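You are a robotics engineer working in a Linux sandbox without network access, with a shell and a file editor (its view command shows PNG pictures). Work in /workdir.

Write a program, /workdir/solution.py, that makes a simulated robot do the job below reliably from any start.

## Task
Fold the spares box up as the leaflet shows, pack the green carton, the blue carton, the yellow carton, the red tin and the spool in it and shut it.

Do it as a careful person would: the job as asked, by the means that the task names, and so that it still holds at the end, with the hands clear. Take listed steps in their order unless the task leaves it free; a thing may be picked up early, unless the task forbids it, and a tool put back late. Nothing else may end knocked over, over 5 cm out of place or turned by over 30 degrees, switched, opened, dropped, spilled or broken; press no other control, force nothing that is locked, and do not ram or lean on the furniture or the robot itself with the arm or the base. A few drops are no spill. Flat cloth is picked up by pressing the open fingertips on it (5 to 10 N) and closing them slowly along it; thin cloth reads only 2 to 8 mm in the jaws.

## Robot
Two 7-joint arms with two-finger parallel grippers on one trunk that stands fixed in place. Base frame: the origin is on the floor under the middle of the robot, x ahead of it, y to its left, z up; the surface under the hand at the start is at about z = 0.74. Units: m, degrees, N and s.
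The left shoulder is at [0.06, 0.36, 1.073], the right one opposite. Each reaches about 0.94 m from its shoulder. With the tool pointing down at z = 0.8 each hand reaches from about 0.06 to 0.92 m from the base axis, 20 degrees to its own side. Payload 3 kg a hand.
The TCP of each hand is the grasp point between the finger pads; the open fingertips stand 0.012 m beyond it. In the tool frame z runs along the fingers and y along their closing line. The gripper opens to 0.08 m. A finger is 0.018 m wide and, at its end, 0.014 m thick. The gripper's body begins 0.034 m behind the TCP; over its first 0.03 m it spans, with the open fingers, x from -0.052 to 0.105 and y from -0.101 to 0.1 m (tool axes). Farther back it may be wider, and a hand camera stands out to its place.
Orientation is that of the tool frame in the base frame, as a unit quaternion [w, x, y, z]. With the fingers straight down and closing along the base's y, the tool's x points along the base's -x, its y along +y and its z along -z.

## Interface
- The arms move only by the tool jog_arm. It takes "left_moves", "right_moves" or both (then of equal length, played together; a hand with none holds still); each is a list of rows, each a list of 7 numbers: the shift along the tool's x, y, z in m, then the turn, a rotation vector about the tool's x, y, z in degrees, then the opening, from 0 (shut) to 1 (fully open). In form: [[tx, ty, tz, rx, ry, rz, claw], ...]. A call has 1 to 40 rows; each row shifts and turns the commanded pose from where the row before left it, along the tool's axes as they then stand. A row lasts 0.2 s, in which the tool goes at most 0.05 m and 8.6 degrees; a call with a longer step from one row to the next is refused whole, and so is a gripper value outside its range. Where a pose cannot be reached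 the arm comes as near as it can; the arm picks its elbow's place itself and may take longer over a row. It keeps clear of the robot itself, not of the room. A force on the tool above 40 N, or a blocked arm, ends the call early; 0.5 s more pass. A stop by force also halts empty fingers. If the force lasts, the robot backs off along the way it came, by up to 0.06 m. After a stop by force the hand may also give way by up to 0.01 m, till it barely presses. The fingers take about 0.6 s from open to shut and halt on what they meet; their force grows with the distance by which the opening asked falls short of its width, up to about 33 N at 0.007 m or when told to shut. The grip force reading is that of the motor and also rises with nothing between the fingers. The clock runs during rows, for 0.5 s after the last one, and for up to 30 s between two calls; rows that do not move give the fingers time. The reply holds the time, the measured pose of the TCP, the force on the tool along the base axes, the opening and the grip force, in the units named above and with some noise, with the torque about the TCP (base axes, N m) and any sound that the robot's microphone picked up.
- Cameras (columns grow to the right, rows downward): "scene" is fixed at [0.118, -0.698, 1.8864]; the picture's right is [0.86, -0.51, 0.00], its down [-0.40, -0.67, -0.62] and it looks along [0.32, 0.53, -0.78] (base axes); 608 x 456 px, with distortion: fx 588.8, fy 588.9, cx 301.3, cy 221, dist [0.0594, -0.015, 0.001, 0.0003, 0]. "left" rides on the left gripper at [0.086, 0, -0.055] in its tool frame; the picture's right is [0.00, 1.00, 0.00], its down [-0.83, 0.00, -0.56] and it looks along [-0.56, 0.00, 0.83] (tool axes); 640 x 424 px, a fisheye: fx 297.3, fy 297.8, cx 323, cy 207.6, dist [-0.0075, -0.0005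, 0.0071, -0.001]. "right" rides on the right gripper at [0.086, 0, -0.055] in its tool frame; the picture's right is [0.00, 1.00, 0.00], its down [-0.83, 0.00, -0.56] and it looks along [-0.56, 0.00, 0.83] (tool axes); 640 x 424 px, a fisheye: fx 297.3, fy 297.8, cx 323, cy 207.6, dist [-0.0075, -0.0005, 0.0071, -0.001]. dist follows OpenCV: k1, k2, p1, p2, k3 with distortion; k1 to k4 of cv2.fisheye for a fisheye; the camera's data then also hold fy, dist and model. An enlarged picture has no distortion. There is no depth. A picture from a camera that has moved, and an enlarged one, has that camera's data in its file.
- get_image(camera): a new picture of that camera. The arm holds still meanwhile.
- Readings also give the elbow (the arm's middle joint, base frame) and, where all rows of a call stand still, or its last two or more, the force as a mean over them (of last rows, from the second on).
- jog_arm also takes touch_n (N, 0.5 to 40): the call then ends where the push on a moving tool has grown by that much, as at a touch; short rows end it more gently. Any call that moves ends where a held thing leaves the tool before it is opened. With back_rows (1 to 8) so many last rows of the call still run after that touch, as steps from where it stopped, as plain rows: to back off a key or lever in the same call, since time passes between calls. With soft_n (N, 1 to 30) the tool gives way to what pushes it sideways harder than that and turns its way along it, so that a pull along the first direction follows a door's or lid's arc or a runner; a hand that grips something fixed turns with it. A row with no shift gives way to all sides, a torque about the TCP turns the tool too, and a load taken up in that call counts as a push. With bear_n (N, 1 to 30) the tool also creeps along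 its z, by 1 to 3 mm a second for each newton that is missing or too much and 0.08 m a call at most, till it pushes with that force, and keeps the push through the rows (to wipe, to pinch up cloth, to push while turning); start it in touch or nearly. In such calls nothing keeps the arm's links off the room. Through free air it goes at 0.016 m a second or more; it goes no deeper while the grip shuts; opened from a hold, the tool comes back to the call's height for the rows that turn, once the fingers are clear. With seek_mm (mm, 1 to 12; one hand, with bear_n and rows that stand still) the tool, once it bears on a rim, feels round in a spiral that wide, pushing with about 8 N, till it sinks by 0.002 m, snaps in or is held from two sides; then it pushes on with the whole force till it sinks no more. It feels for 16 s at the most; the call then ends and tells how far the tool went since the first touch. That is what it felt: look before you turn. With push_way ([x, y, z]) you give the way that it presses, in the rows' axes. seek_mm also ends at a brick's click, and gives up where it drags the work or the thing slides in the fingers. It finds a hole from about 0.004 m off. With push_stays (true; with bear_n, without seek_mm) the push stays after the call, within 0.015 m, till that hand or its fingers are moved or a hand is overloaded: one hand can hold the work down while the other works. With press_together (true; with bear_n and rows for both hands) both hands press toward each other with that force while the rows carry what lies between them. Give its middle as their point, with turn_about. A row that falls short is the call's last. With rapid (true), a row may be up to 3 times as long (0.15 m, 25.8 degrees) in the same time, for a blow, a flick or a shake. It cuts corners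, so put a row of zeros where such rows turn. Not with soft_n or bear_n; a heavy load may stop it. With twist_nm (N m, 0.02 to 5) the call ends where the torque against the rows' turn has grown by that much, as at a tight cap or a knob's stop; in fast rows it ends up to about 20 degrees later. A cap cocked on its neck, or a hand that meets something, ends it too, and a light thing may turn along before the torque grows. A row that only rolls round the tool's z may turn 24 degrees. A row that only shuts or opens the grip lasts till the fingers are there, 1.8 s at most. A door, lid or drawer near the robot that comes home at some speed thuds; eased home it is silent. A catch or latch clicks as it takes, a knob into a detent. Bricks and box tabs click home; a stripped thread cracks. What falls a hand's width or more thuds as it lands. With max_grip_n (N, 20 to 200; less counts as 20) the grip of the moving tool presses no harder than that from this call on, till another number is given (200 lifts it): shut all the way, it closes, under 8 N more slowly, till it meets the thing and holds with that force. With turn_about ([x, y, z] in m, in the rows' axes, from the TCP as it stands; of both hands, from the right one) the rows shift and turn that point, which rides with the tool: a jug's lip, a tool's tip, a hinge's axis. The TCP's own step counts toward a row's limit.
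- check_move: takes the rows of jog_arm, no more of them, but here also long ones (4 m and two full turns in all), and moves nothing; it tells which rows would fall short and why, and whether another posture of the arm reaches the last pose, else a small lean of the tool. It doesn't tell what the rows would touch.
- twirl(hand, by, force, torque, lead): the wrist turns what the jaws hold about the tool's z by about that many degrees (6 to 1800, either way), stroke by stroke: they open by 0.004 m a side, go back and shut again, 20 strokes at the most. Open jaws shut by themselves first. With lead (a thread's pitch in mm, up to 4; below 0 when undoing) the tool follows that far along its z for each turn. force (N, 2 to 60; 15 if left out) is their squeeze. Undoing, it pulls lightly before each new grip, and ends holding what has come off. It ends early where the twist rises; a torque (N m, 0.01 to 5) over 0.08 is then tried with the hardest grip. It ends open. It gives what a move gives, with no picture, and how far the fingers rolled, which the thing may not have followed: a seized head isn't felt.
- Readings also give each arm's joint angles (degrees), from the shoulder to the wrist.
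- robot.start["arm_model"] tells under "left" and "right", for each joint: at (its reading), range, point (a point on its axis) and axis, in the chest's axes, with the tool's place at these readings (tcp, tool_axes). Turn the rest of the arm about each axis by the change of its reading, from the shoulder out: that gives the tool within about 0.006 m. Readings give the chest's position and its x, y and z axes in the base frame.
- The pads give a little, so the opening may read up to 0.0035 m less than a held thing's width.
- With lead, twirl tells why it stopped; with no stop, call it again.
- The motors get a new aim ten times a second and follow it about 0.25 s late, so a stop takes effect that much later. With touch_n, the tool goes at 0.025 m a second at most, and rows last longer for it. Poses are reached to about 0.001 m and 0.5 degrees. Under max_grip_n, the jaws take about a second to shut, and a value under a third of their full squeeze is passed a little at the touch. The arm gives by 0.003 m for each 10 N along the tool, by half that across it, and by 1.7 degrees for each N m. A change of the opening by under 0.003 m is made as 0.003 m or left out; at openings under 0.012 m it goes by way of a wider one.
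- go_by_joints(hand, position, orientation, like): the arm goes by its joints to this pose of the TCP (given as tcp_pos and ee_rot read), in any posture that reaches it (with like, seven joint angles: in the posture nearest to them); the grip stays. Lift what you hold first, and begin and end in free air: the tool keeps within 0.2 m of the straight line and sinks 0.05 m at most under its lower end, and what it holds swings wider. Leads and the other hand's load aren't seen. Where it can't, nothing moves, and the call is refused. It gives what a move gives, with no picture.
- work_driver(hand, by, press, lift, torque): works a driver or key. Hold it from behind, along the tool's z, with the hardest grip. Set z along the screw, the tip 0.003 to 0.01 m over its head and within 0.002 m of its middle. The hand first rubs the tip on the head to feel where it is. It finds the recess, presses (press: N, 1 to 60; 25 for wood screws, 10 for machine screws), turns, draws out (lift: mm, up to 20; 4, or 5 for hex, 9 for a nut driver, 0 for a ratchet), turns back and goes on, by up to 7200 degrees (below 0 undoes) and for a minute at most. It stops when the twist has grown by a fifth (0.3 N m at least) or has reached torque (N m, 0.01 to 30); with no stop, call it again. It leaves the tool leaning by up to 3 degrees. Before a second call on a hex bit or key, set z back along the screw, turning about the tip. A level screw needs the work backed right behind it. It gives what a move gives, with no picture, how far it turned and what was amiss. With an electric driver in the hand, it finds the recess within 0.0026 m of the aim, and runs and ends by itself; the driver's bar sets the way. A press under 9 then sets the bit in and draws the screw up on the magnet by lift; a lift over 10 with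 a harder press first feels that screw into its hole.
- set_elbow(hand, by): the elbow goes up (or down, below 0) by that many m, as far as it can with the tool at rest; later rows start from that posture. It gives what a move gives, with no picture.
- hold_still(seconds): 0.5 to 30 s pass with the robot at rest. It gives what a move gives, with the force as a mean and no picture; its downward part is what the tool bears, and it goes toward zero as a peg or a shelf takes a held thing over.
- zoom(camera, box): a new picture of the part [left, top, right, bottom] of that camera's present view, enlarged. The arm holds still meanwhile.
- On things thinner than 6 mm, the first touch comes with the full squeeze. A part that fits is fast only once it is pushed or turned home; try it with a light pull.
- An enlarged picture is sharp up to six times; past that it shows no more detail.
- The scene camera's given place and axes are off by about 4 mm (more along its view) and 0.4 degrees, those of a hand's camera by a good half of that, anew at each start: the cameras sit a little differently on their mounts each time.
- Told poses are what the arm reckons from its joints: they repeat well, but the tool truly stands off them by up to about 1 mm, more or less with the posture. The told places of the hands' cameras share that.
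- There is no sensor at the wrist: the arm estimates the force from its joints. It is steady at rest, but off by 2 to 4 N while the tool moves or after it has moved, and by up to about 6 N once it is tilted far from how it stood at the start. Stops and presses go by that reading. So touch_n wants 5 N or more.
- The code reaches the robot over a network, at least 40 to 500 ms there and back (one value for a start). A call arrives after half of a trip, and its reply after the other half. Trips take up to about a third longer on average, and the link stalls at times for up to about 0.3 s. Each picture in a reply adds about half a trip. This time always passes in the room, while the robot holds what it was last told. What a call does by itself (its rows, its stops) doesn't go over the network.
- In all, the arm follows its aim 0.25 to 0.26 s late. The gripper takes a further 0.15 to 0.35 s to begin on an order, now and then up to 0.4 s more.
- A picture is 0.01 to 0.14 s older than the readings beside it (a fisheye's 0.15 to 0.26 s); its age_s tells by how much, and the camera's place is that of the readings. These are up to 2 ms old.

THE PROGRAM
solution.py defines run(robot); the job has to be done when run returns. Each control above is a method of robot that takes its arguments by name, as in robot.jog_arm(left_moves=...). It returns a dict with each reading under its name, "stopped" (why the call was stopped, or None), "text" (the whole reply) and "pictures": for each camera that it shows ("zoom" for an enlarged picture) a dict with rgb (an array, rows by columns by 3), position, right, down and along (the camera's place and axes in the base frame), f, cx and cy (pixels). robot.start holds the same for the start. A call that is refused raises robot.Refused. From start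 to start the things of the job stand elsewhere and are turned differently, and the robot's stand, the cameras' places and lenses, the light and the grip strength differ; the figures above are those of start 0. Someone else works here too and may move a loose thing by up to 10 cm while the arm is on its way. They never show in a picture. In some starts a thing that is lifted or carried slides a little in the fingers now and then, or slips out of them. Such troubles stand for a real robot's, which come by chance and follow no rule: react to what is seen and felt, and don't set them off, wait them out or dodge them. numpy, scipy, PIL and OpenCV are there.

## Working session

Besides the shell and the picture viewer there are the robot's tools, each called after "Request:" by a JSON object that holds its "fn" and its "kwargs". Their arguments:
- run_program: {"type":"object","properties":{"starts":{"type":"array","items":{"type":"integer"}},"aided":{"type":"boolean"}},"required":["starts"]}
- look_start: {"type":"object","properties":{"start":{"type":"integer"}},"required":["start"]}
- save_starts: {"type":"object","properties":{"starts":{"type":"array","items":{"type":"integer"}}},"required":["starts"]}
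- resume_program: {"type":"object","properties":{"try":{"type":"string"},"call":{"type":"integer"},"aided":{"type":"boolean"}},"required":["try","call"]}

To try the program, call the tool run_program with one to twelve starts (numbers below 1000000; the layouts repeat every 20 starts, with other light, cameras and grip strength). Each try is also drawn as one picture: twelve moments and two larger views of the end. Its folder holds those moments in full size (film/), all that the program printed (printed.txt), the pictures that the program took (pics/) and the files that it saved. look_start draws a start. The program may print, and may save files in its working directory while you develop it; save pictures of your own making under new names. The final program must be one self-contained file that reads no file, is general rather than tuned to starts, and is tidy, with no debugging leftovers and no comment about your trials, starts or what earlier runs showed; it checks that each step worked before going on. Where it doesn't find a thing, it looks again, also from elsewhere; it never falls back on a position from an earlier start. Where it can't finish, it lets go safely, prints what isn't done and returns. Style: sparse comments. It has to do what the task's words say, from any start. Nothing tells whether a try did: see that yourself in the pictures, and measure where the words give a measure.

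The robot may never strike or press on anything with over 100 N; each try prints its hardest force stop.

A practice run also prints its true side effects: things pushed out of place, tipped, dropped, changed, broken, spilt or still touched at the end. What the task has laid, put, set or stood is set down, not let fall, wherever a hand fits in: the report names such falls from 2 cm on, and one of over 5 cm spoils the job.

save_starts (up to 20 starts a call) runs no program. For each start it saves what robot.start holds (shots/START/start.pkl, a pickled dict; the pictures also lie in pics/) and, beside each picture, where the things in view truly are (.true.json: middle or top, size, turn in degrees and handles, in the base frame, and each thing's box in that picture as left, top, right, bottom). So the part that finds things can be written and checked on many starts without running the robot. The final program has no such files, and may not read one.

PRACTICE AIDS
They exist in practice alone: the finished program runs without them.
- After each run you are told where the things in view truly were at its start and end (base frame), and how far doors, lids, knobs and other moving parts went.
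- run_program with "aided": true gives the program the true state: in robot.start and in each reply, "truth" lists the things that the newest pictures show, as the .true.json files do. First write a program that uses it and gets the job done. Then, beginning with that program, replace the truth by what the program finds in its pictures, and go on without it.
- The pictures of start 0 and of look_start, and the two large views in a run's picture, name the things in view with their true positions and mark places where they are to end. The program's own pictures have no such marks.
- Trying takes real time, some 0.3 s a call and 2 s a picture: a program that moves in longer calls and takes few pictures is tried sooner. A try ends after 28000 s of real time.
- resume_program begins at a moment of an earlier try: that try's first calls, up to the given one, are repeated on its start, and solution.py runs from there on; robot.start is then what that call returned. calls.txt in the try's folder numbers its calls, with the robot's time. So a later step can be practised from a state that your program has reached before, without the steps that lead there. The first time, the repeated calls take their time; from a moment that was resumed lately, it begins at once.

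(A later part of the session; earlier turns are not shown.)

```bash
cd /workdir; ls; wc -l src/*.py; cat build.sh
```

```text
build.sh
kin.py
lib0.py
lib1.py
lib2.py
old
pics
runs
shots
solution.py
src
start0
tmp
  186 src/a_base.py
  105 src/b_model.py
   37 src/c_view.py
  178 src/d_fit.py
   40 src/e_room.py
   67 src/f_things.py
   80 src/g_plan.py
  277 src/h_folder.py
   94 src/i_job.py
   20 src/t_survey.py
   20 src/t_zone.py
   83 src/z_dev.py
 1187 total
#!/bin/bash
# ./build.sh dev 'RESUME' 'main body'   |   ./build.sh
cd /workdir
if [ "$1" = dev ]; then
  cat src/[a-m]_*.py src/z_dev.py > solution.py
  printf '\nRESUME = %s\nTRIES = %s\ndef main(job):\n    %s\n' "${2:-None}" "${TRIES:-2}" "${3:-job.fold_up(); job.shut()}" >> solution.py
else cat src/[a-n]_*.py > solution.py; fi
python3 -c "import solution"
```

```bash
cd /workdir; cat src/a_base.py src/b_model.py
```

```text
"""Folds a mailer box from its flat blank, packs five things in it and shuts it.

Lengths are in mm with z measured from the table, angles are in degrees. A hand's
pose is (x, y, z, heading, lean, gap): the fingers point down, the camera stands out
toward the heading, and the wrist leans the same way.
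"""
import cv2
import numpy as np
from scipy import ndimage, optimize
from scipy.spatial.transform import Rotation

BASE = np.array([0., 0., -740.])
SHOULDER = {'left': np.array([60., 360., 333.]), 'right': np.array([60., -360., 333.])}
HANDS = tuple(SHOULDER)
OPEN = 80.


class Trouble(Exception):
    """A step did not go as meant; the hands withdraw and look again."""


def vec(*values):
    return np.array(values, float)


def sin(angle):
    return np.sin(np.radians(angle))


def cos(angle):
    return np.cos(np.radians(angle))


def unit(angle):
    return np.stack([cos(angle), sin(angle)], -1)


def bearing(v):
    return np.degrees(np.arctan2(v[..., 1], v[..., 0]))


def wrap(angle, period=360):
    return (angle + period / 2) % period - period / 2


def spin(axis, angle):
    return cv2.Rodrigues(np.radians(angle) * np.asarray(axis, float))[0]


def attitude(heading, lean):
    c, s, cl, sl = cos(heading), sin(heading), cos(lean), sin(lean)
    return np.array([[c * cl, s, -c * sl], [s * cl, -c, -s * sl], [-sl, 0, -cl]])


def hand_pose(point, heading, lean=0, gap=OPEN, corner=0):
    """The pose that puts the fingertips' end, taken `corner` toward the camera, at point."""
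    return vec(*(point - attitude(heading, lean) @ vec(corner, 0, 12)), heading, lean, gap)


def wrist_heading(hand, pose):
    """The pose's heading, counted within the turn that the wrist can make."""
    low = bearing(pose[..., :2] - SHOULDER[hand][:2]) + (-45 if hand == 'left' else 45)
    return low + (pose[..., 3] - low) % 360


class Arms:
    """Moves the hands by poses and keeps track of what they were last told."""

    def __init__(self, robot):
        self.robot = robot
        self.reply = robot.start
        self.aim, self.pose = {}, {}
        for hand in HANDS:
            self.pose[hand] = vec(0, 0, 0, 0, 0, min(OPEN, self.gap(hand)))
            self.sync(hand)

    def position(self, hand):
        return np.array(self.reply[hand + '_tcp_pos']) * 1000 + BASE

    def rotation(self, hand):
        w, x, y, z = self.reply[hand + '_ee_rot']
        return Rotation.from_quat([x, y, z, w]).as_matrix()

    def gap(self, hand):
        return self.reply[hand + '_finger_gap'] * 1000

    def force(self, hand):
        return np.array(self.reply.get(hand + '_mean force', self.reply[hand + '_contact_force']))

    def sync(self, hand):
        p, R = self.aim[hand] = self.position(hand), self.rotation(hand)
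        heading = bearing(R[:, 0])
        lean = np.degrees(np.arcsin(-R[:2, 2] @ unit(heading)))
        self.pose[hand] = vec(*p, heading, lean, self.pose[hand][5])

    def row(self, hand, pose):
        p, R = self.aim[hand]
        q, Q = self.aim[hand] = pose[:3], attitude(*pose[3:5])
        self.pose[hand] = pose
        turn = np.degrees(Rotation.from_matrix(R.T @ Q).as_rotvec())
        return [*map(float, R.T @ (q - p) / 1000), *map(float, turn), float(pose[5] / OPEN)]

    def jog(self, rows, **options):
        """Plays the rows; tells whether an awaited touch ended them."""
        for i in range(0, len(next(iter(rows.values()))), 40):
            self.reply = self.robot.jog_arm(**{h + '_moves': r[i:i + 40] for h, r in rows.items()}, **options)
            stopped, short = self.reply['stopped'], 'out of reach' in self.reply['text']
            if stopped or short:
                for hand in HANDS:
                    self.sync(hand)
                if stopped and 'touch_n' in options:
                    return True
                raise Trouble(stopped or 'a pose was out of reach')
        return False

    def follow(self, paths, step=40, turn=7, wait=0, unwind=False, **options):
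        """Leads the hands in step through paths of equal length."""
        rows = {hand: [] for hand in paths}
        for goals in zip(*paths.values()):
            legs = {}
            for hand, goal in zip(paths, goals):
                start = vec(*self.pose[hand][:5], goal[5])
                leg = goal - start
                leg[3] = wrist_heading(hand, goal) - wrist_heading(hand, start) if unwind else wrap(leg[3])
                legs[hand] = start, leg
            need = max(max(np.linalg.norm(d[:3]) / step, np.hypot(*d[3:5]) / turn) for _, d in legs.values())
            count = max(1, int(np.ceil(need - 1e-6)))
            for hand, (start, leg) in legs.items():
                rows[hand] += [self.row(hand, start + leg * (i + 1) / count) for i in range(count)]
        for hand in rows:
            rows[hand] += [[0.] * 6 + [float(self.pose[hand][5] / OPEN)]] * wait
        return self.jog(rows, **options)

    def go(self, hand, *poses, **options):
        return self.follow({hand: poses}, **options)

    def fly(self, goals, height=0, wait=0):
        """Up, across with the wrists turning the way they can, and down."""
        paths = {}
        for hand, goal in goals.items():
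            up, over = self.pose[hand].copy(), goal.copy()
            up[2] = over[2] = max(height, up[2], over[2])
            paths[hand] = [up, over, goal]
        self.follow(paths, wait=wait, unwind=True)

    def shifted(self, hand, dz=0, gap=None):
        pose = self.pose[hand] + vec(0, 0, dz, 0, 0, 0)
        if gap is not None:
            pose[5] = gap
        return pose

    def grip(self, hand, gap, wait=2, **options):
        self.go(hand, self.shifted(hand, gap=gap), wait=wait, **options)

    def press(self, hand, force):
        """Bears straight down; the push stays until the hand is moved."""
        way = self.aim[hand][1].T @ vec(0, 0, -1)
        self.jog({hand: [[0.] * 6 + [float(self.pose[hand][5] / OPEN)]] * 5},
                 bear_n=force, push_stays=True, push_way=list(map(float, way)))
        self.sync(hand)

    def release(self, hand, up=30):
        """Takes a push off slowly, and learns where the free hand is aimed."""
        self.go(hand, self.shifted(hand, up), step=10, wait=2)
        self.sync(hand)


class Frame:
    """The box's axes: x toward the side nearer the robot, y toward the lid."""

    def __init__(self, place, mirror):
        self.place, self.mirror = np.array(place, float), mirror
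        self.origin = vec(*place[:2], 0)
        self.axes = spin((0, 0, 1), place[2]) * vec(mirror, 1, 1)

    def world(self, points):
        return self.origin + np.asarray(points, float) @ self.axes.T

    def local(self, points):
        return (points - self.origin) @ self.axes

    def heading(self, heading):
        return self.place[2] + (heading if self.mirror > 0 else 180 - heading)

    def pose(self, point, heading, lean=0, gap=OPEN, corner=0):
        return hand_pose(self.world(point), self.heading(heading), lean, gap, corner)


CARD = 3.
SIDE_X, WALL_Y, WING_X, LID_Y, FLAP_Y, EAR_Y = 91.5, 69., 86.5, 112., 240., 65.7


def blank_panels():
    """name: (parent, a point of the hinge, the way out from the hinge, outline when flat)"""
    def both(*half):
        return list(half) + [(-x, y) for x, y in half[::-1]]

    panels = {
        'floor': (None, None, None, both((SIDE_X, -WALL_Y), (SIDE_X, WALL_Y))),
        'front': ('floor', (0, -WALL_Y), (0, -1), both((92, -112), (92, -WALL_Y))),
        'top': ('front', (0, -112), (0, -1), both((88, -119), (88, -112))),
        'inner': ('top', (0, -119), (0, -1),
                  both((33, -159.3), (35, -162.2), (65, -162.2), (67, -159.3), (85.2, -159.3), (88, -119))),
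        'back': ('floor', (0, WALL_Y), (0, 1), both((91, WALL_Y), (91, LID_Y))),
        'lid': ('back', (0, LID_Y), (0, 1), both((WING_X, LID_Y), (WING_X, FLAP_Y))),
        'flap': ('lid', (0, FLAP_Y), (0, 1), both((81.5, FLAP_Y), (70, 274)))}
    for name, s in (('near', 1), ('far', -1)):
        for part, parent, hinge, way, outline in (
                ('side', 'floor', (SIDE_X, 0), (1, 0), [(SIDE_X, -EAR_Y), (133.3, -EAR_Y), (133.3, EAR_Y), (SIDE_X, EAR_Y)]),
                ('front ear', name + ' side', (0, -EAR_Y), (0, -1),
                 [(93.5, -121.3), (121.5, -121.3), (131.5, -102), (131.5, -EAR_Y), (93.5, -EAR_Y)]),
                ('back ear', name + ' side', (0, EAR_Y), (0, 1),
                 [(93.5, EAR_Y), (131.5, EAR_Y), (131.5, 96), (121.5, 116.5), (93.5, 116.5)]),
                ('wing', 'lid', (WING_X, 0), (1, 0),
                 [(WING_X, 119), (102, 126), (114, 140), (120.8, 157), (120.8, 219.5), (WING_X, 232.5)])):
            flip = vec(s, 1)
            panels[f'{name} {part}'] = (parent, hinge * flip, way * flip, (outline * flip)[::s])
    return {name: (p, h, w, np.array(o, float)) for name, (p, h, w, o) in panels.items()}


PANELS = blank_panels()
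SLOTS = [((s * 32, -62.75), (s * 68, -62.75)) for s in (1, -1)]


def panel_frames(folds):
    """For each panel the turn and shift that take it from the flat blank into the box's axes."""
    frames = {}
    for name, (parent, hinge, way, _) in PANELS.items():
        if parent is None:
            frames[name] = np.eye(3), np.zeros(3)
            continue
        R, t = frames[parent]
        turn, pivot = spin((way[1], -way[0], 0), folds.get(name, 0)), vec(*hinge, CARD / 2)
        frames[name] = R @ turn, t + R @ (pivot - turn @ pivot)
    return frames


def lifted(points, z):
    points = np.asarray(points, float)
    return np.concatenate([points, np.broadcast_to(z, points.shape[:-1])[..., None]], -1)


def panel_chart():
    """The flat blank at 1 mm a cell, each cell holding its panel's number."""
    chart = np.full((600, 300), -1, np.int16)
    for i, (*_, outline) in enumerate(PANELS.values()):
        cv2.fillPoly(chart, [np.round((outline + (150, 300)) * 8).astype(np.int32)], i, shift=3)
    return chart


def panel_at(points):
    x, y = (np.clip(np.round(points[..., i] + half), 0, 2 * half - 1).astype(int) for i, half in enumerate((150, 300)))
    return CHART[y, x]


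def box_marks():
    """Short stretches of the creases, cut edges and slots: panel, kind, middle and outward direction."""
    marks = []

    def add(panel, kind, a, b):
        length = np.linalg.norm(b - a)
        count = int(round(length / 7))
        for s in (np.arange(count) + 0.5) / max(count, 1):
            marks.append((panel, kind, a + s * (b - a), vec(b[1] - a[1], a[0] - b[0]) / length))

    for i, (_, hinge, way, outline) in enumerate(PANELS.values()):
        for a, b in zip(outline, np.roll(outline, -1, 0)):
            hinged = hinge is not None and max(abs(np.dot(p - hinge, way)) for p in (a, b)) < 0.1
            add(i, CREASE if hinged else CUT, a, b)
    for a, b in SLOTS:
        add(0, SLOT, vec(*a), vec(*b))
    panel, kind, middle, out = map(np.array, zip(*marks))
    parents = np.array([NAMES.index(p) if p else -1 for p, *_ in PANELS.values()] + [-1])
    keep = (kind != CUT) | (parents[panel_at(middle + 1.2 * out)] != panel)
    return panel[keep], kind[keep], lifted(middle[keep], CARD / 2), lifted(out[keep], 0)


NAMES = list(PANELS)
CREASE, CUT, SLOT = range(3)
CHART = panel_chart()
MARKS = box_marks()


def hidden(points, eye, frames):
    """Which of the points a panel hides from the eye (all in the box's axes)."""
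    blocked = np.zeros(len(points), bool)
    for i, (R, t) in enumerate(frames.values()):
        p, e = (points - t) @ R, (eye - t) @ R
        share = (CARD / 2 - p[:, 2]) / (e[2] - p[:, 2] + 1e-9)
        blocked |= (share > 0.008) & (share < 1) & (panel_at(p + share[:, None] * (e - p)) == i)
    return blocked
```

```bash
cd /workdir; cat src/h_folder.py src/g_plan.py
```

```text
class Finger:
    """A hand working at one panel, led by its fingertips' inner corner: (outward, height, lean)."""

    def __init__(self, arms, box, hand, heading, aside=0, gap=OPEN):
        self.arms, self.box, self.hand, self.heading, self.gap = arms, box, hand, heading, gap
        self.origin, self.out = vec(0, aside, 1), vec(*unit(heading), 0)

    def pose(self, x, z, lean=0):
        return self.box.pose(self.origin + x * self.out + (0, 0, z), self.heading, lean, self.gap, -9)

    def go(self, points, **options):
        return self.arms.go(self.hand, *(self.pose(*p) for p in points), **options)

    def push(self):
        return self.arms.force(self.hand) @ self.box.axes @ self.out

    def feel_table(self, x):
        for _ in range(3):
            self.go([(x, 4.5)])
            if self.go([(x, -5)], step=0.8, touch_n=4):
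                height = self.arms.position(self.hand)[2] - 12
                if abs(height - 1) < 2.5:
                    self.origin[2] = height
                    return
        raise Trouble('the table was not felt where it should be')

    def preload(self, edge, force):
        """Presses on the cut edge of a flat panel; tells how far in the finger is aimed."""
        self.go([(edge + 4, SKIM)], step=3, wait=2)
        idle, depth = self.push(), 4
        while True:
            self.go([(edge - depth, SKIM)], step=2, wait=3)
            missing = force - (self.push() - idle)
            if missing < 1.5 or depth > 11:
                return depth
            depth += min(3, missing / 1.6)

    def turn_up(self, hinge, length, start, end, leaning=((45, 110), (0, 20))):
        """Folds a panel from `start` to `end`; a flat one is first lifted by friction on its edge."""
        edge, depth = hinge + length, 4
        if start < 6:
            self.feel_table(edge + 9)
            depth = self.preload(edge, 12)
            self.go([(hinge - depth + length * (cos(a) - a / 480), SKIM + length * sin(a)) for a in (8, 16, 24, 32)])
            self.go([(edge + 7, 0.4 * length), (edge + 7, 4)])
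            depth = min(self.preload(edge, 7), 9)

        def arc(angle):
            lean = np.interp(angle, *leaning)
            if angle < 90 - lean:
                point = length * unit(angle) + 1.5 * unit(angle - 90) - np.interp(angle, (10, 80), (6, 9)) * unit(90 - lean)
            else:
                point = (length - np.interp(angle, (120, 170), (9, 6))) * unit(angle) + 1.5 * unit(angle - 90)
            return hinge + point[0] - np.interp(angle, (30, 80), (depth, 1)), max(1.5 + point[1], SKIM), lean

        first = max(18 if length < 60 else 9, start - 10)
        if start >= 6:
            self.go([(edge + 9, arc(first)[1])])
        self.go([arc(a) for a in (*np.arange(first, end, 9), end)], step=8 if length < 60 else 12)
        self.go([arc(a) for a in np.arange(end - 15, 0.45 * end - 15, -18)], step=15)
        self.go([(edge + 9, length + 30, 10)])

    def flatten(self, hinge, length, start, end):
        """Presses a raised panel over onto its neighbour, so that it will stay upright."""
        def arc(angle):
            x, z = (length - 7) * unit(angle) + 1.5 * unit(angle - 90)
            return hinge + x, 1.5 + z, np.interp(angle, (120, 165), (15, 0))

        x, z, lean = arc(start - 10)
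        self.go([(x + 12, length + 20, lean), (x + 12, z, lean)])
        self.go([arc(a) for a in (*np.arange(start - 10, end, 15), end)], step=8, wait=1)
        self.go([arc(a) for a in (160, 140, 120, 100, 80, 65)] + [(hinge + 20, length + 30, 15)], step=12)


SKIM = 2.2


class Folder:
    """The hand work on the box; `box` and `folds` are kept up to date by looking."""

    def hand(self, role):
        return HANDS[::self.box.mirror][role]

    def finger(self, role, *args):
        return Finger(self.arms, self.box, self.hand(role), *args)

    def hold(self, role, point, heading, lean, force, gap=OPEN, other=None):
        """Pins the box with the fingertips, while the other hand goes to watch and sees that it is still there."""
        arms, hand = self.arms, self.hand(role)

        def above(height):
            return self.box.pose(vec(*point) + (0, 0, height), heading, lean, gap, 9)

        arms.fly({hand: above(75), **({} if other is None else {self.hand(1 - role): other})})
        if arms.go(hand, above(4), touch_n=12):
            raise Trouble('the holding hand met something early')
        arms.go(hand, above(-1), step=0.8)
        arms.press(hand, force)
        if arms.force(hand)[2] < force - 7:
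            raise Trouble('the holding hand found no support')
        if other is not None:
            self.confirm(self.hand(1 - role))

    def let_go(self, role):
        self.arms.release(self.hand(role), 20)
        self.arms.go(self.hand(role), self.arms.shifted(self.hand(role), 55))

    def slide(self, goal):
        """Slides the box over the table with the fingertips on its floor."""
        arms, start = self.arms, self.box
        role = min((FRONT, LID), key=lambda r: max(
            stretch(self.hand(r), f.world((0, 0, 15)), vec(0, 0, -1)) for f in (start, goal)))
        hand, heading = self.hand(role), 180 * role - 90
        self.park(self.hand(1 - role))
        self.hold(role, (0, 9 - 18 * (role == FRONT), CARD), heading, 0, 10)
        step = goal.place - start.place
        arms.go(hand, arms.pose[hand] + (*step[:2], 0, step[2], 0, 0), step=6, turn=1.5, bear_n=10)
        arms.sync(hand)
        self.box = goal
        self.let_go(role)

    def raise_side(self, name):
        role = FRONT if name == 'near side' else LID
        watch = self.finger(role, 180 * role).pose(125, 150)
        self.hold(1 - role, (-50 * cos(180 * role), 0, CARD), 180 - 180 * role, 20, 26, other=watch)
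        finger = self.finger(role, 180 * role)
        finger.go([(142, 50)])
        finger.turn_up(SIDE_X, 41.8, self.folds[name], 160)
        self.let_go(1 - role)

    def turn_ear(self, name):
        """Swings an ear in with one finger and pinches it back against its side."""
        sx, sy = (1 if 'near' in name else -1), (1 if 'back' in name else -1)
        role, arms, gap = (LID if sy > 0 else FRONT), self.arms, 44
        hand = self.hand(role)
        self.hold(1 - role, (0, -sy * 145, CARD), -sy * 90, 10, 22, other=self.box.pose((sx * 30, sy * 110, 170), sy * 90, 0, gap))

        def at(x, y, angle, lean, z=8, gap=gap):
            return self.box.pose((sx * x, sy * y, z), bearing(unit(angle) * (sx, sy)), lean, gap, -9)

        def swing(angle, off=0, z=8):
            radius, ahead = (33.25 - gap / 2, 1.5 + off) if angle <= 90 else (33.25, 1.5)
            x, y = (SIDE_X, EAR_Y) + radius * unit(angle + 90) + ahead * unit(angle)
            return at(x + gap / 2 * (angle > 90), y, min(angle, 90), 14 - max(angle - 90, 0) / 8, z)

        arms.fly({hand: swing(0, 30, 75)})
        arms.go(hand, swing(0, 30), swing(0, 12))
        arms.go(hand, *map(swing, (*range(0, 91, 10), 100, 115, 130)), at(SIDE_X, 30, 90, 8), step=10)
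        arms.go(hand, at(87, 30, 90, 8, gap=21), wait=2)
        arms.go(hand, at(SIDE_X, 30, 90, 8), wait=2)
        arms.go(hand, *map(swing, (130, 110, 90)), swing(90, 12), swing(90, 12, 75), step=15)
        self.let_go(1 - role)

    def raise_front(self):
        self.hold(LID, (0, 15, CARD), 90, 8, 26, other=self.finger(FRONT, -90).pose(165, 150))
        finger = self.finger(FRONT, -90)
        finger.go([(171, 100)])
        finger.turn_up(WALL_Y, 93.2, self.folds['front'], 90, ((20, 70), (0, 25)))
        self.let_go(LID)

    def roll_front(self):
        """Rolls the wall top and the inner wall over the ears, and draws the tabs to their slots."""
        arms, hand, gap = self.arms, self.hand(FRONT), 44
        self.hold(LID, (0, 180, CARD), 90, 15, 22, other=self.box.pose((0, -150, 170), -90, 0, gap))

        def at(y, z):
            return self.box.pose((0, y - gap / 2, z), 0, 0, gap)

        def roll(front, inner, radius=36):
            def out(angle):
                return unit(180 - angle)
            top = min(max(inner - front - 12, 0.7 * (inner - front)), 90)
            point = (-WALL_Y, 1.5) + 43 * out(front) + 7 * out(front + top) + 1.5 * out(inner - 90)
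            if inner < 109:
                return at(*point + 40 * out(inner) - (40.5 - radius) * out(109) - (13.5, 0))
            if inner <= 180:
                return at(*point + radius * out(inner) - (13.5, 0))
            return at(*point + np.interp(inner, (180, 230), (radius - 13.5, 28)) * out(inner))

        arms.fly({hand: at(-172, 130)})
        over = [at(-80, 80), at(-68, 76), at(-59, 68), at(-55, 59), at(-54, 48), at(-54, 44)]
        first = max(self.folds['front'] - 8, 14)
        arms.go(hand, at(-172, 93 * sin(first) + 2))
        arms.go(hand, *(roll(a, a + 14, 33) for a in np.linspace(first, 77, 6)), *over[:3], step=12)
        arms.go(hand, *over[3:], step=6)
        arms.go(hand, *over[-2::-1], at(-135, 76), step=12)
        arms.go(hand, *(roll(*a) for a in ((47, 86), (55, 100), (62, 114), (69, 128), (76, 141), (80, 160),
                                           (82, 180), (83, 195), (84, 210), (85, 225))), step=6)
        self.let_go(LID)
        self.pinch_front(((35, 22), (22, 22)))

    def pinch_front(self, first=()):
        arms, hand = self.arms, self.hand(FRONT)
        for gap, z in (*first, (32, 14), (30, 8), (16, 8), (4, 9), (30, 8)):
            arms.go(hand, self.box.pose((0, -65.5, z), 0, 0, gap), step=5, wait=2)
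        arms.go(hand, arms.shifted(hand, 80))

    def seat_front(self):
        """Presses the wall top down, which drives the tabs home."""
        arms, hand = self.arms, self.hand(FRONT)
        arms.fly({hand: self.box.pose((0, -65, 90), -90), self.hand(LID): self.box.pose((0, 170, 200), 90)})
        if arms.go(hand, self.box.pose((0, -65, 53), -90), touch_n=12):
            raise Trouble('the front wall stands too high')
        arms.go(hand, self.box.pose((0, -65, 36), -90), step=0.8, wait=2)
        self.let_go(FRONT)

    def wing_finger(self, name, hold_x):
        role = FRONT if name == 'near wing' else LID
        watch = self.finger(role, 180 * role, 188, 28).pose(125, 150)
        self.hold(1 - role, (-hold_x * cos(180 * role), 188, CARD), 180 - 180 * role, 20, 26, 28, watch)
        return role, self.finger(role, 180 * role, 188, 28)

    def raise_wing(self, name):
        role, finger = self.wing_finger(name, 50)
        finger.go([(130, 45)])
        finger.turn_up(WING_X, 34.3, self.folds[name], 126)
        self.let_go(1 - role)

    def crease_wing(self, name):
        other = 'near wing' if name == 'far wing' else 'far wing'
        role, finger = self.wing_finger(name, 82 if self.folds[other] < 10 else 66)
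        finger.flatten(WING_X, 34.3, self.folds[name], 170)
        self.let_go(1 - role)

    def raise_flap(self):
        """Folds the flap only part way: sprung against the front wall it keeps the lid shut."""
        self.hold(FRONT, (0, 150, CARD), -90, 20, 26, other=self.finger(LID, 90).pose(280, 150))
        finger = self.finger(LID, 90)
        finger.go([(283, 45)])
        finger.turn_up(FLAP_Y, 34, self.folds['flap'], 117, ((45, 110), (0, 25)))
        self.let_go(FRONT)

    def raise_lid(self):
        self.hold(FRONT, (0, -35, CARD), -90, 18, 24, other=self.finger(LID, 90).pose(280, 190))
        finger, flap = self.finger(LID, 90), self.folds['flap']
        if self.folds['back'] + self.folds['lid'] < 5:
            finger.go([(285, 45, 15), (285, 10, 15)])
            finger.go([(*(WALL_Y, 1.5) + 43 * unit(a) + 128 * unit(a + b) + 10 * unit(a + b + c) + 1.5 * unit(a + b + c - 90), 15)
                       for a, b, c in ((0, 0, flap - 10), (0, 0, flap + 10), (4, 3, flap + 17), (10, 6, flap + 20),
                                       (18, 9, flap + 23), (26, 11, flap + 23))], step=15)
            finger.go([(240, 80, 18), (265, 45, 22)])
        else:
            finger.go([(280, 45, 22)])
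        finger.go([(265, 10, 22)], wait=2)
        finger.go([(*(WALL_Y, 1.5) + (171 - np.interp(a, (10, 40, 90), (3, 9, 16))) * unit(a)
                    + np.interp(a, (6, 20, 68), (8, 12, 2)) * unit(a - 90), 22)
                   for a in (6, 10, 14, 18, 22, 26, 32, 38, 44, 50, 58, 66, 74, 82, 90, 96, 102)], step=20)
        finger.go([(100, 160, 22), (160, 135, 22), (220, 105, 22), (265, 105, 22), (265, 190, 10)], step=25)
        self.let_go(FRONT)

    def shut_lid(self):
        """Swings the lid over, guides the flap behind the front wall and presses the lid home."""
        arms = self.arms
        self.hold(FRONT, (0, -64, 47), -90, 33, 26, other=self.finger(LID, 90).pose(250, 200))
        pusher, guide = self.finger(LID, 90), self.finger(FRONT, -90)

        def at(back, lid, radius):
            clear = 1.5 + np.interp(back + lid, (20, 68), (12, 0))
            return (*(WALL_Y, 0.5) + 43 * unit(back) + radius * unit(back + lid) + clear * unit(back + lid - 90), 22)

        back, lid = self.folds['back'], self.folds['lid']
        x, z, lean = at(back, lid, 122)
        pusher.go([(265, 170, 22), (265, z - 8, 22), (x + 12, z - 8, 22)])
        swing = ((36, 4, 122), (45, 6, 120), (55, 9, 118), (70, 11, 116), (82, 12, 112), (88, 20, 104), (89, 30, 92), (89, 40, 80))
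        pusher.go([at(*s) for s in swing if s[0] + s[1] > back + lid], step=15)
        arms.release(guide.hand, 22)
        guide.go([(105, 60, 25)], wait=1)
        pusher.go([at(89, 50, 70), at(89, 60, 62), at(89, 68, 58)], step=8)
        guide.go([(100, 51, 8)])
        guide.go([(57, 51, 8)], step=4, wait=1)
        pusher.go([at(89, 74, 58), at(89, 80, 58)], step=3, wait=1)
        guide.go([(90, 54, 8), (170, 120, 8)])
        pusher.go([at(89, 86, 58), at(89, 92, 58)], step=3, wait=1)
        arms.go(pusher.hand, arms.shifted(pusher.hand, 20), step=3)
        arms.go(pusher.hand, arms.shifted(pusher.hand, 100))


FRONT, LID = 0, 1
# For each stage the yaws that keep the arms apart, and its outermost poses: hand, fingertip, heading, lean.
STAGES = {
    'sides': ((142, 166), [(FRONT, (152, 0, 0), 0, 0), (LID, (-152, 0, 0), 180, 0), (LID, (-108, 0, 35), 180, 20),
                           (LID, (-50, 0, 3), 180, 20), (FRONT, (50, 0, 3), 0, 20)]),
    'ears': ((142, 190), [(FRONT, (132, -77, 8), 0, 14), (FRONT, (-132, -77, 8), 180, 14), (LID, (0, 145, 3), 90, 10),
                          (LID, (132, 77, 8), 0, 14), (LID, (-132, 77, 8), 180, 14), (FRONT, (0, -135, 3), -90, 10)]),
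    'front': ((142, 190), [(FRONT, (0, -181, 0), -90, 0), (LID, (0, 180, 3), 90, 15)]),
    'wings': ((142, 160), [(FRONT, (139, 188, 0), 0, 0), (LID, (-139, 188, 0), 180, 0), (LID, (-112, 188, 25), 180, 20),
                           (FRONT, (80, 188, 3), 0, 20)]),
    'lid': ((146, 164), [(LID, (0, 292, 0), 90, 0), (LID, (0, 274, 10), 90, 22), (FRONT, (0, -110, 50), -90, 35),
                         (LID, (-44, -30, 15), 90, 0), (LID, (44, -30, 15), 90, 0), (FRONT, (-45, 35, 15), -90, 0)])}
HAND_HULL = np.array([(x, s * y, z) for s in (1, -1) for x, y, z in
                      ((9, 54, 12), (-9, 54, 12), (9, 25, 12), (9, 65, -21), (20, 103, -34), (95, 16, -48), (112, 16, -66))], float)


def stretch(hand, tcp, way):
    """The distance from shoulder to wrist with the fingers pointing that way; the arm spans 720."""
    arm = tcp - 207 * way - SHOULDER[hand]
    across = arm - dot(arm, way)[..., None] * way
    return np.linalg.norm(arm - 88 * across / np.linalg.norm(across, axis=-1, keepdims=True), axis=-1)


def placed(points, places, mirror):
    """Points in the box's axes, for each of many places of the box."""
    x, y, z = np.moveaxis(points * vec(mirror, 1, 1), -1, 0)
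    px, py, yaw = places.T[:, :, None]
    c, s = cos(yaw), sin(yaw)
    return np.stack([px + c * x - s * y, py + s * x + c * y, z + 0 * px], -1)


def box_rim(folds):
    panel, kind, flat, _ = MARKS
    R, t = (np.array(part)[panel] for part in zip(*panel_frames(folds).values()))
    return (dot(R, flat[:, None]) + t)[kind == CUT][::2]


def strain(room, stage, places, mirror, folds, spare=0):
    """How badly each place suits a stage; 0 where everything has room, support and reach."""
    def short(margin):
        return np.maximum(spare - margin, 0) ** 2

    (low, high), poses = STAGES[stage]
    yaw = (places[:, 2] if mirror > 0 else 180 - places[:, 2]) % 360
    total = short(3 * np.minimum(yaw - low, high - yaw))
    total += short(room.clearance(placed(box_rim(folds), places, mirror)).min(1) - 4)
    for role, point, heading, lean in poses:
        tcp, R = hand_pose(vec(*point), heading, lean)[:3], attitude(heading, lean)
        points = placed(np.vstack([tcp, tcp + R[:, 2], tcp + HAND_HULL @ R.T]), places, mirror)
        total += short(room.clearance(points[:, 2:]).min(1) - 4)
        total += short(708 - stretch(HANDS[::mirror][role], points[:, 0], points[:, 1] - points[:, 0]))
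        if point[2] <= CARD:
            total += short(room.support(points[:, 0]) - (25 if point[2] else 0))
    return total


def better_place(room, stages, box, folds):
    """A place for the first of the stages, mindful of the others, that the box can slide to in a line."""
    here = box.place[None]
    now = strain(room, stages[0], here, box.mirror, folds)[0]
    if now < 10:
        return None
    x, y, yaw = np.mgrid[80:300:7., -150:151:7., 143:190:3.].reshape(3, -1)
    places = np.stack([room.edge[0] + x, here[0, 1] + y, yaw if box.mirror > 0 else 180 - yaw], 1)
    steps = places - here
    steps[:, 2] = wrap(steps[:, 2])
    need = strain(room, stages[0], places, box.mirror, folds)
    keep = np.argsort(need)[:4000]
    places, steps, need = places[keep], steps[keep], need[keep]
    cost = need + 0.03 * np.linalg.norm(steps * (1, 1, 3), axis=1) + 0.03 * strain(room, stages[0], places, box.mirror, folds, 20)
    for stage in stages[1:]:
        cost += np.minimum(0.2 * strain(room, stage, places, box.mirror, folds, 6), 20)
    rim = box_rim(folds)
    least = min(room.clearance(placed(rim, here, box.mirror)).min(), 4) - 1
    for share in np.linspace(0.1, 0.9, 9):
        cost += 20 * np.maximum(least - room.clearance(placed(rim, here + share * steps, box.mirror)).min(1), 0) ** 2
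    best = np.argmin(cost)
    return Frame(here[0] + steps[best], box.mirror) if need[best] < 0.6 * now else None
```

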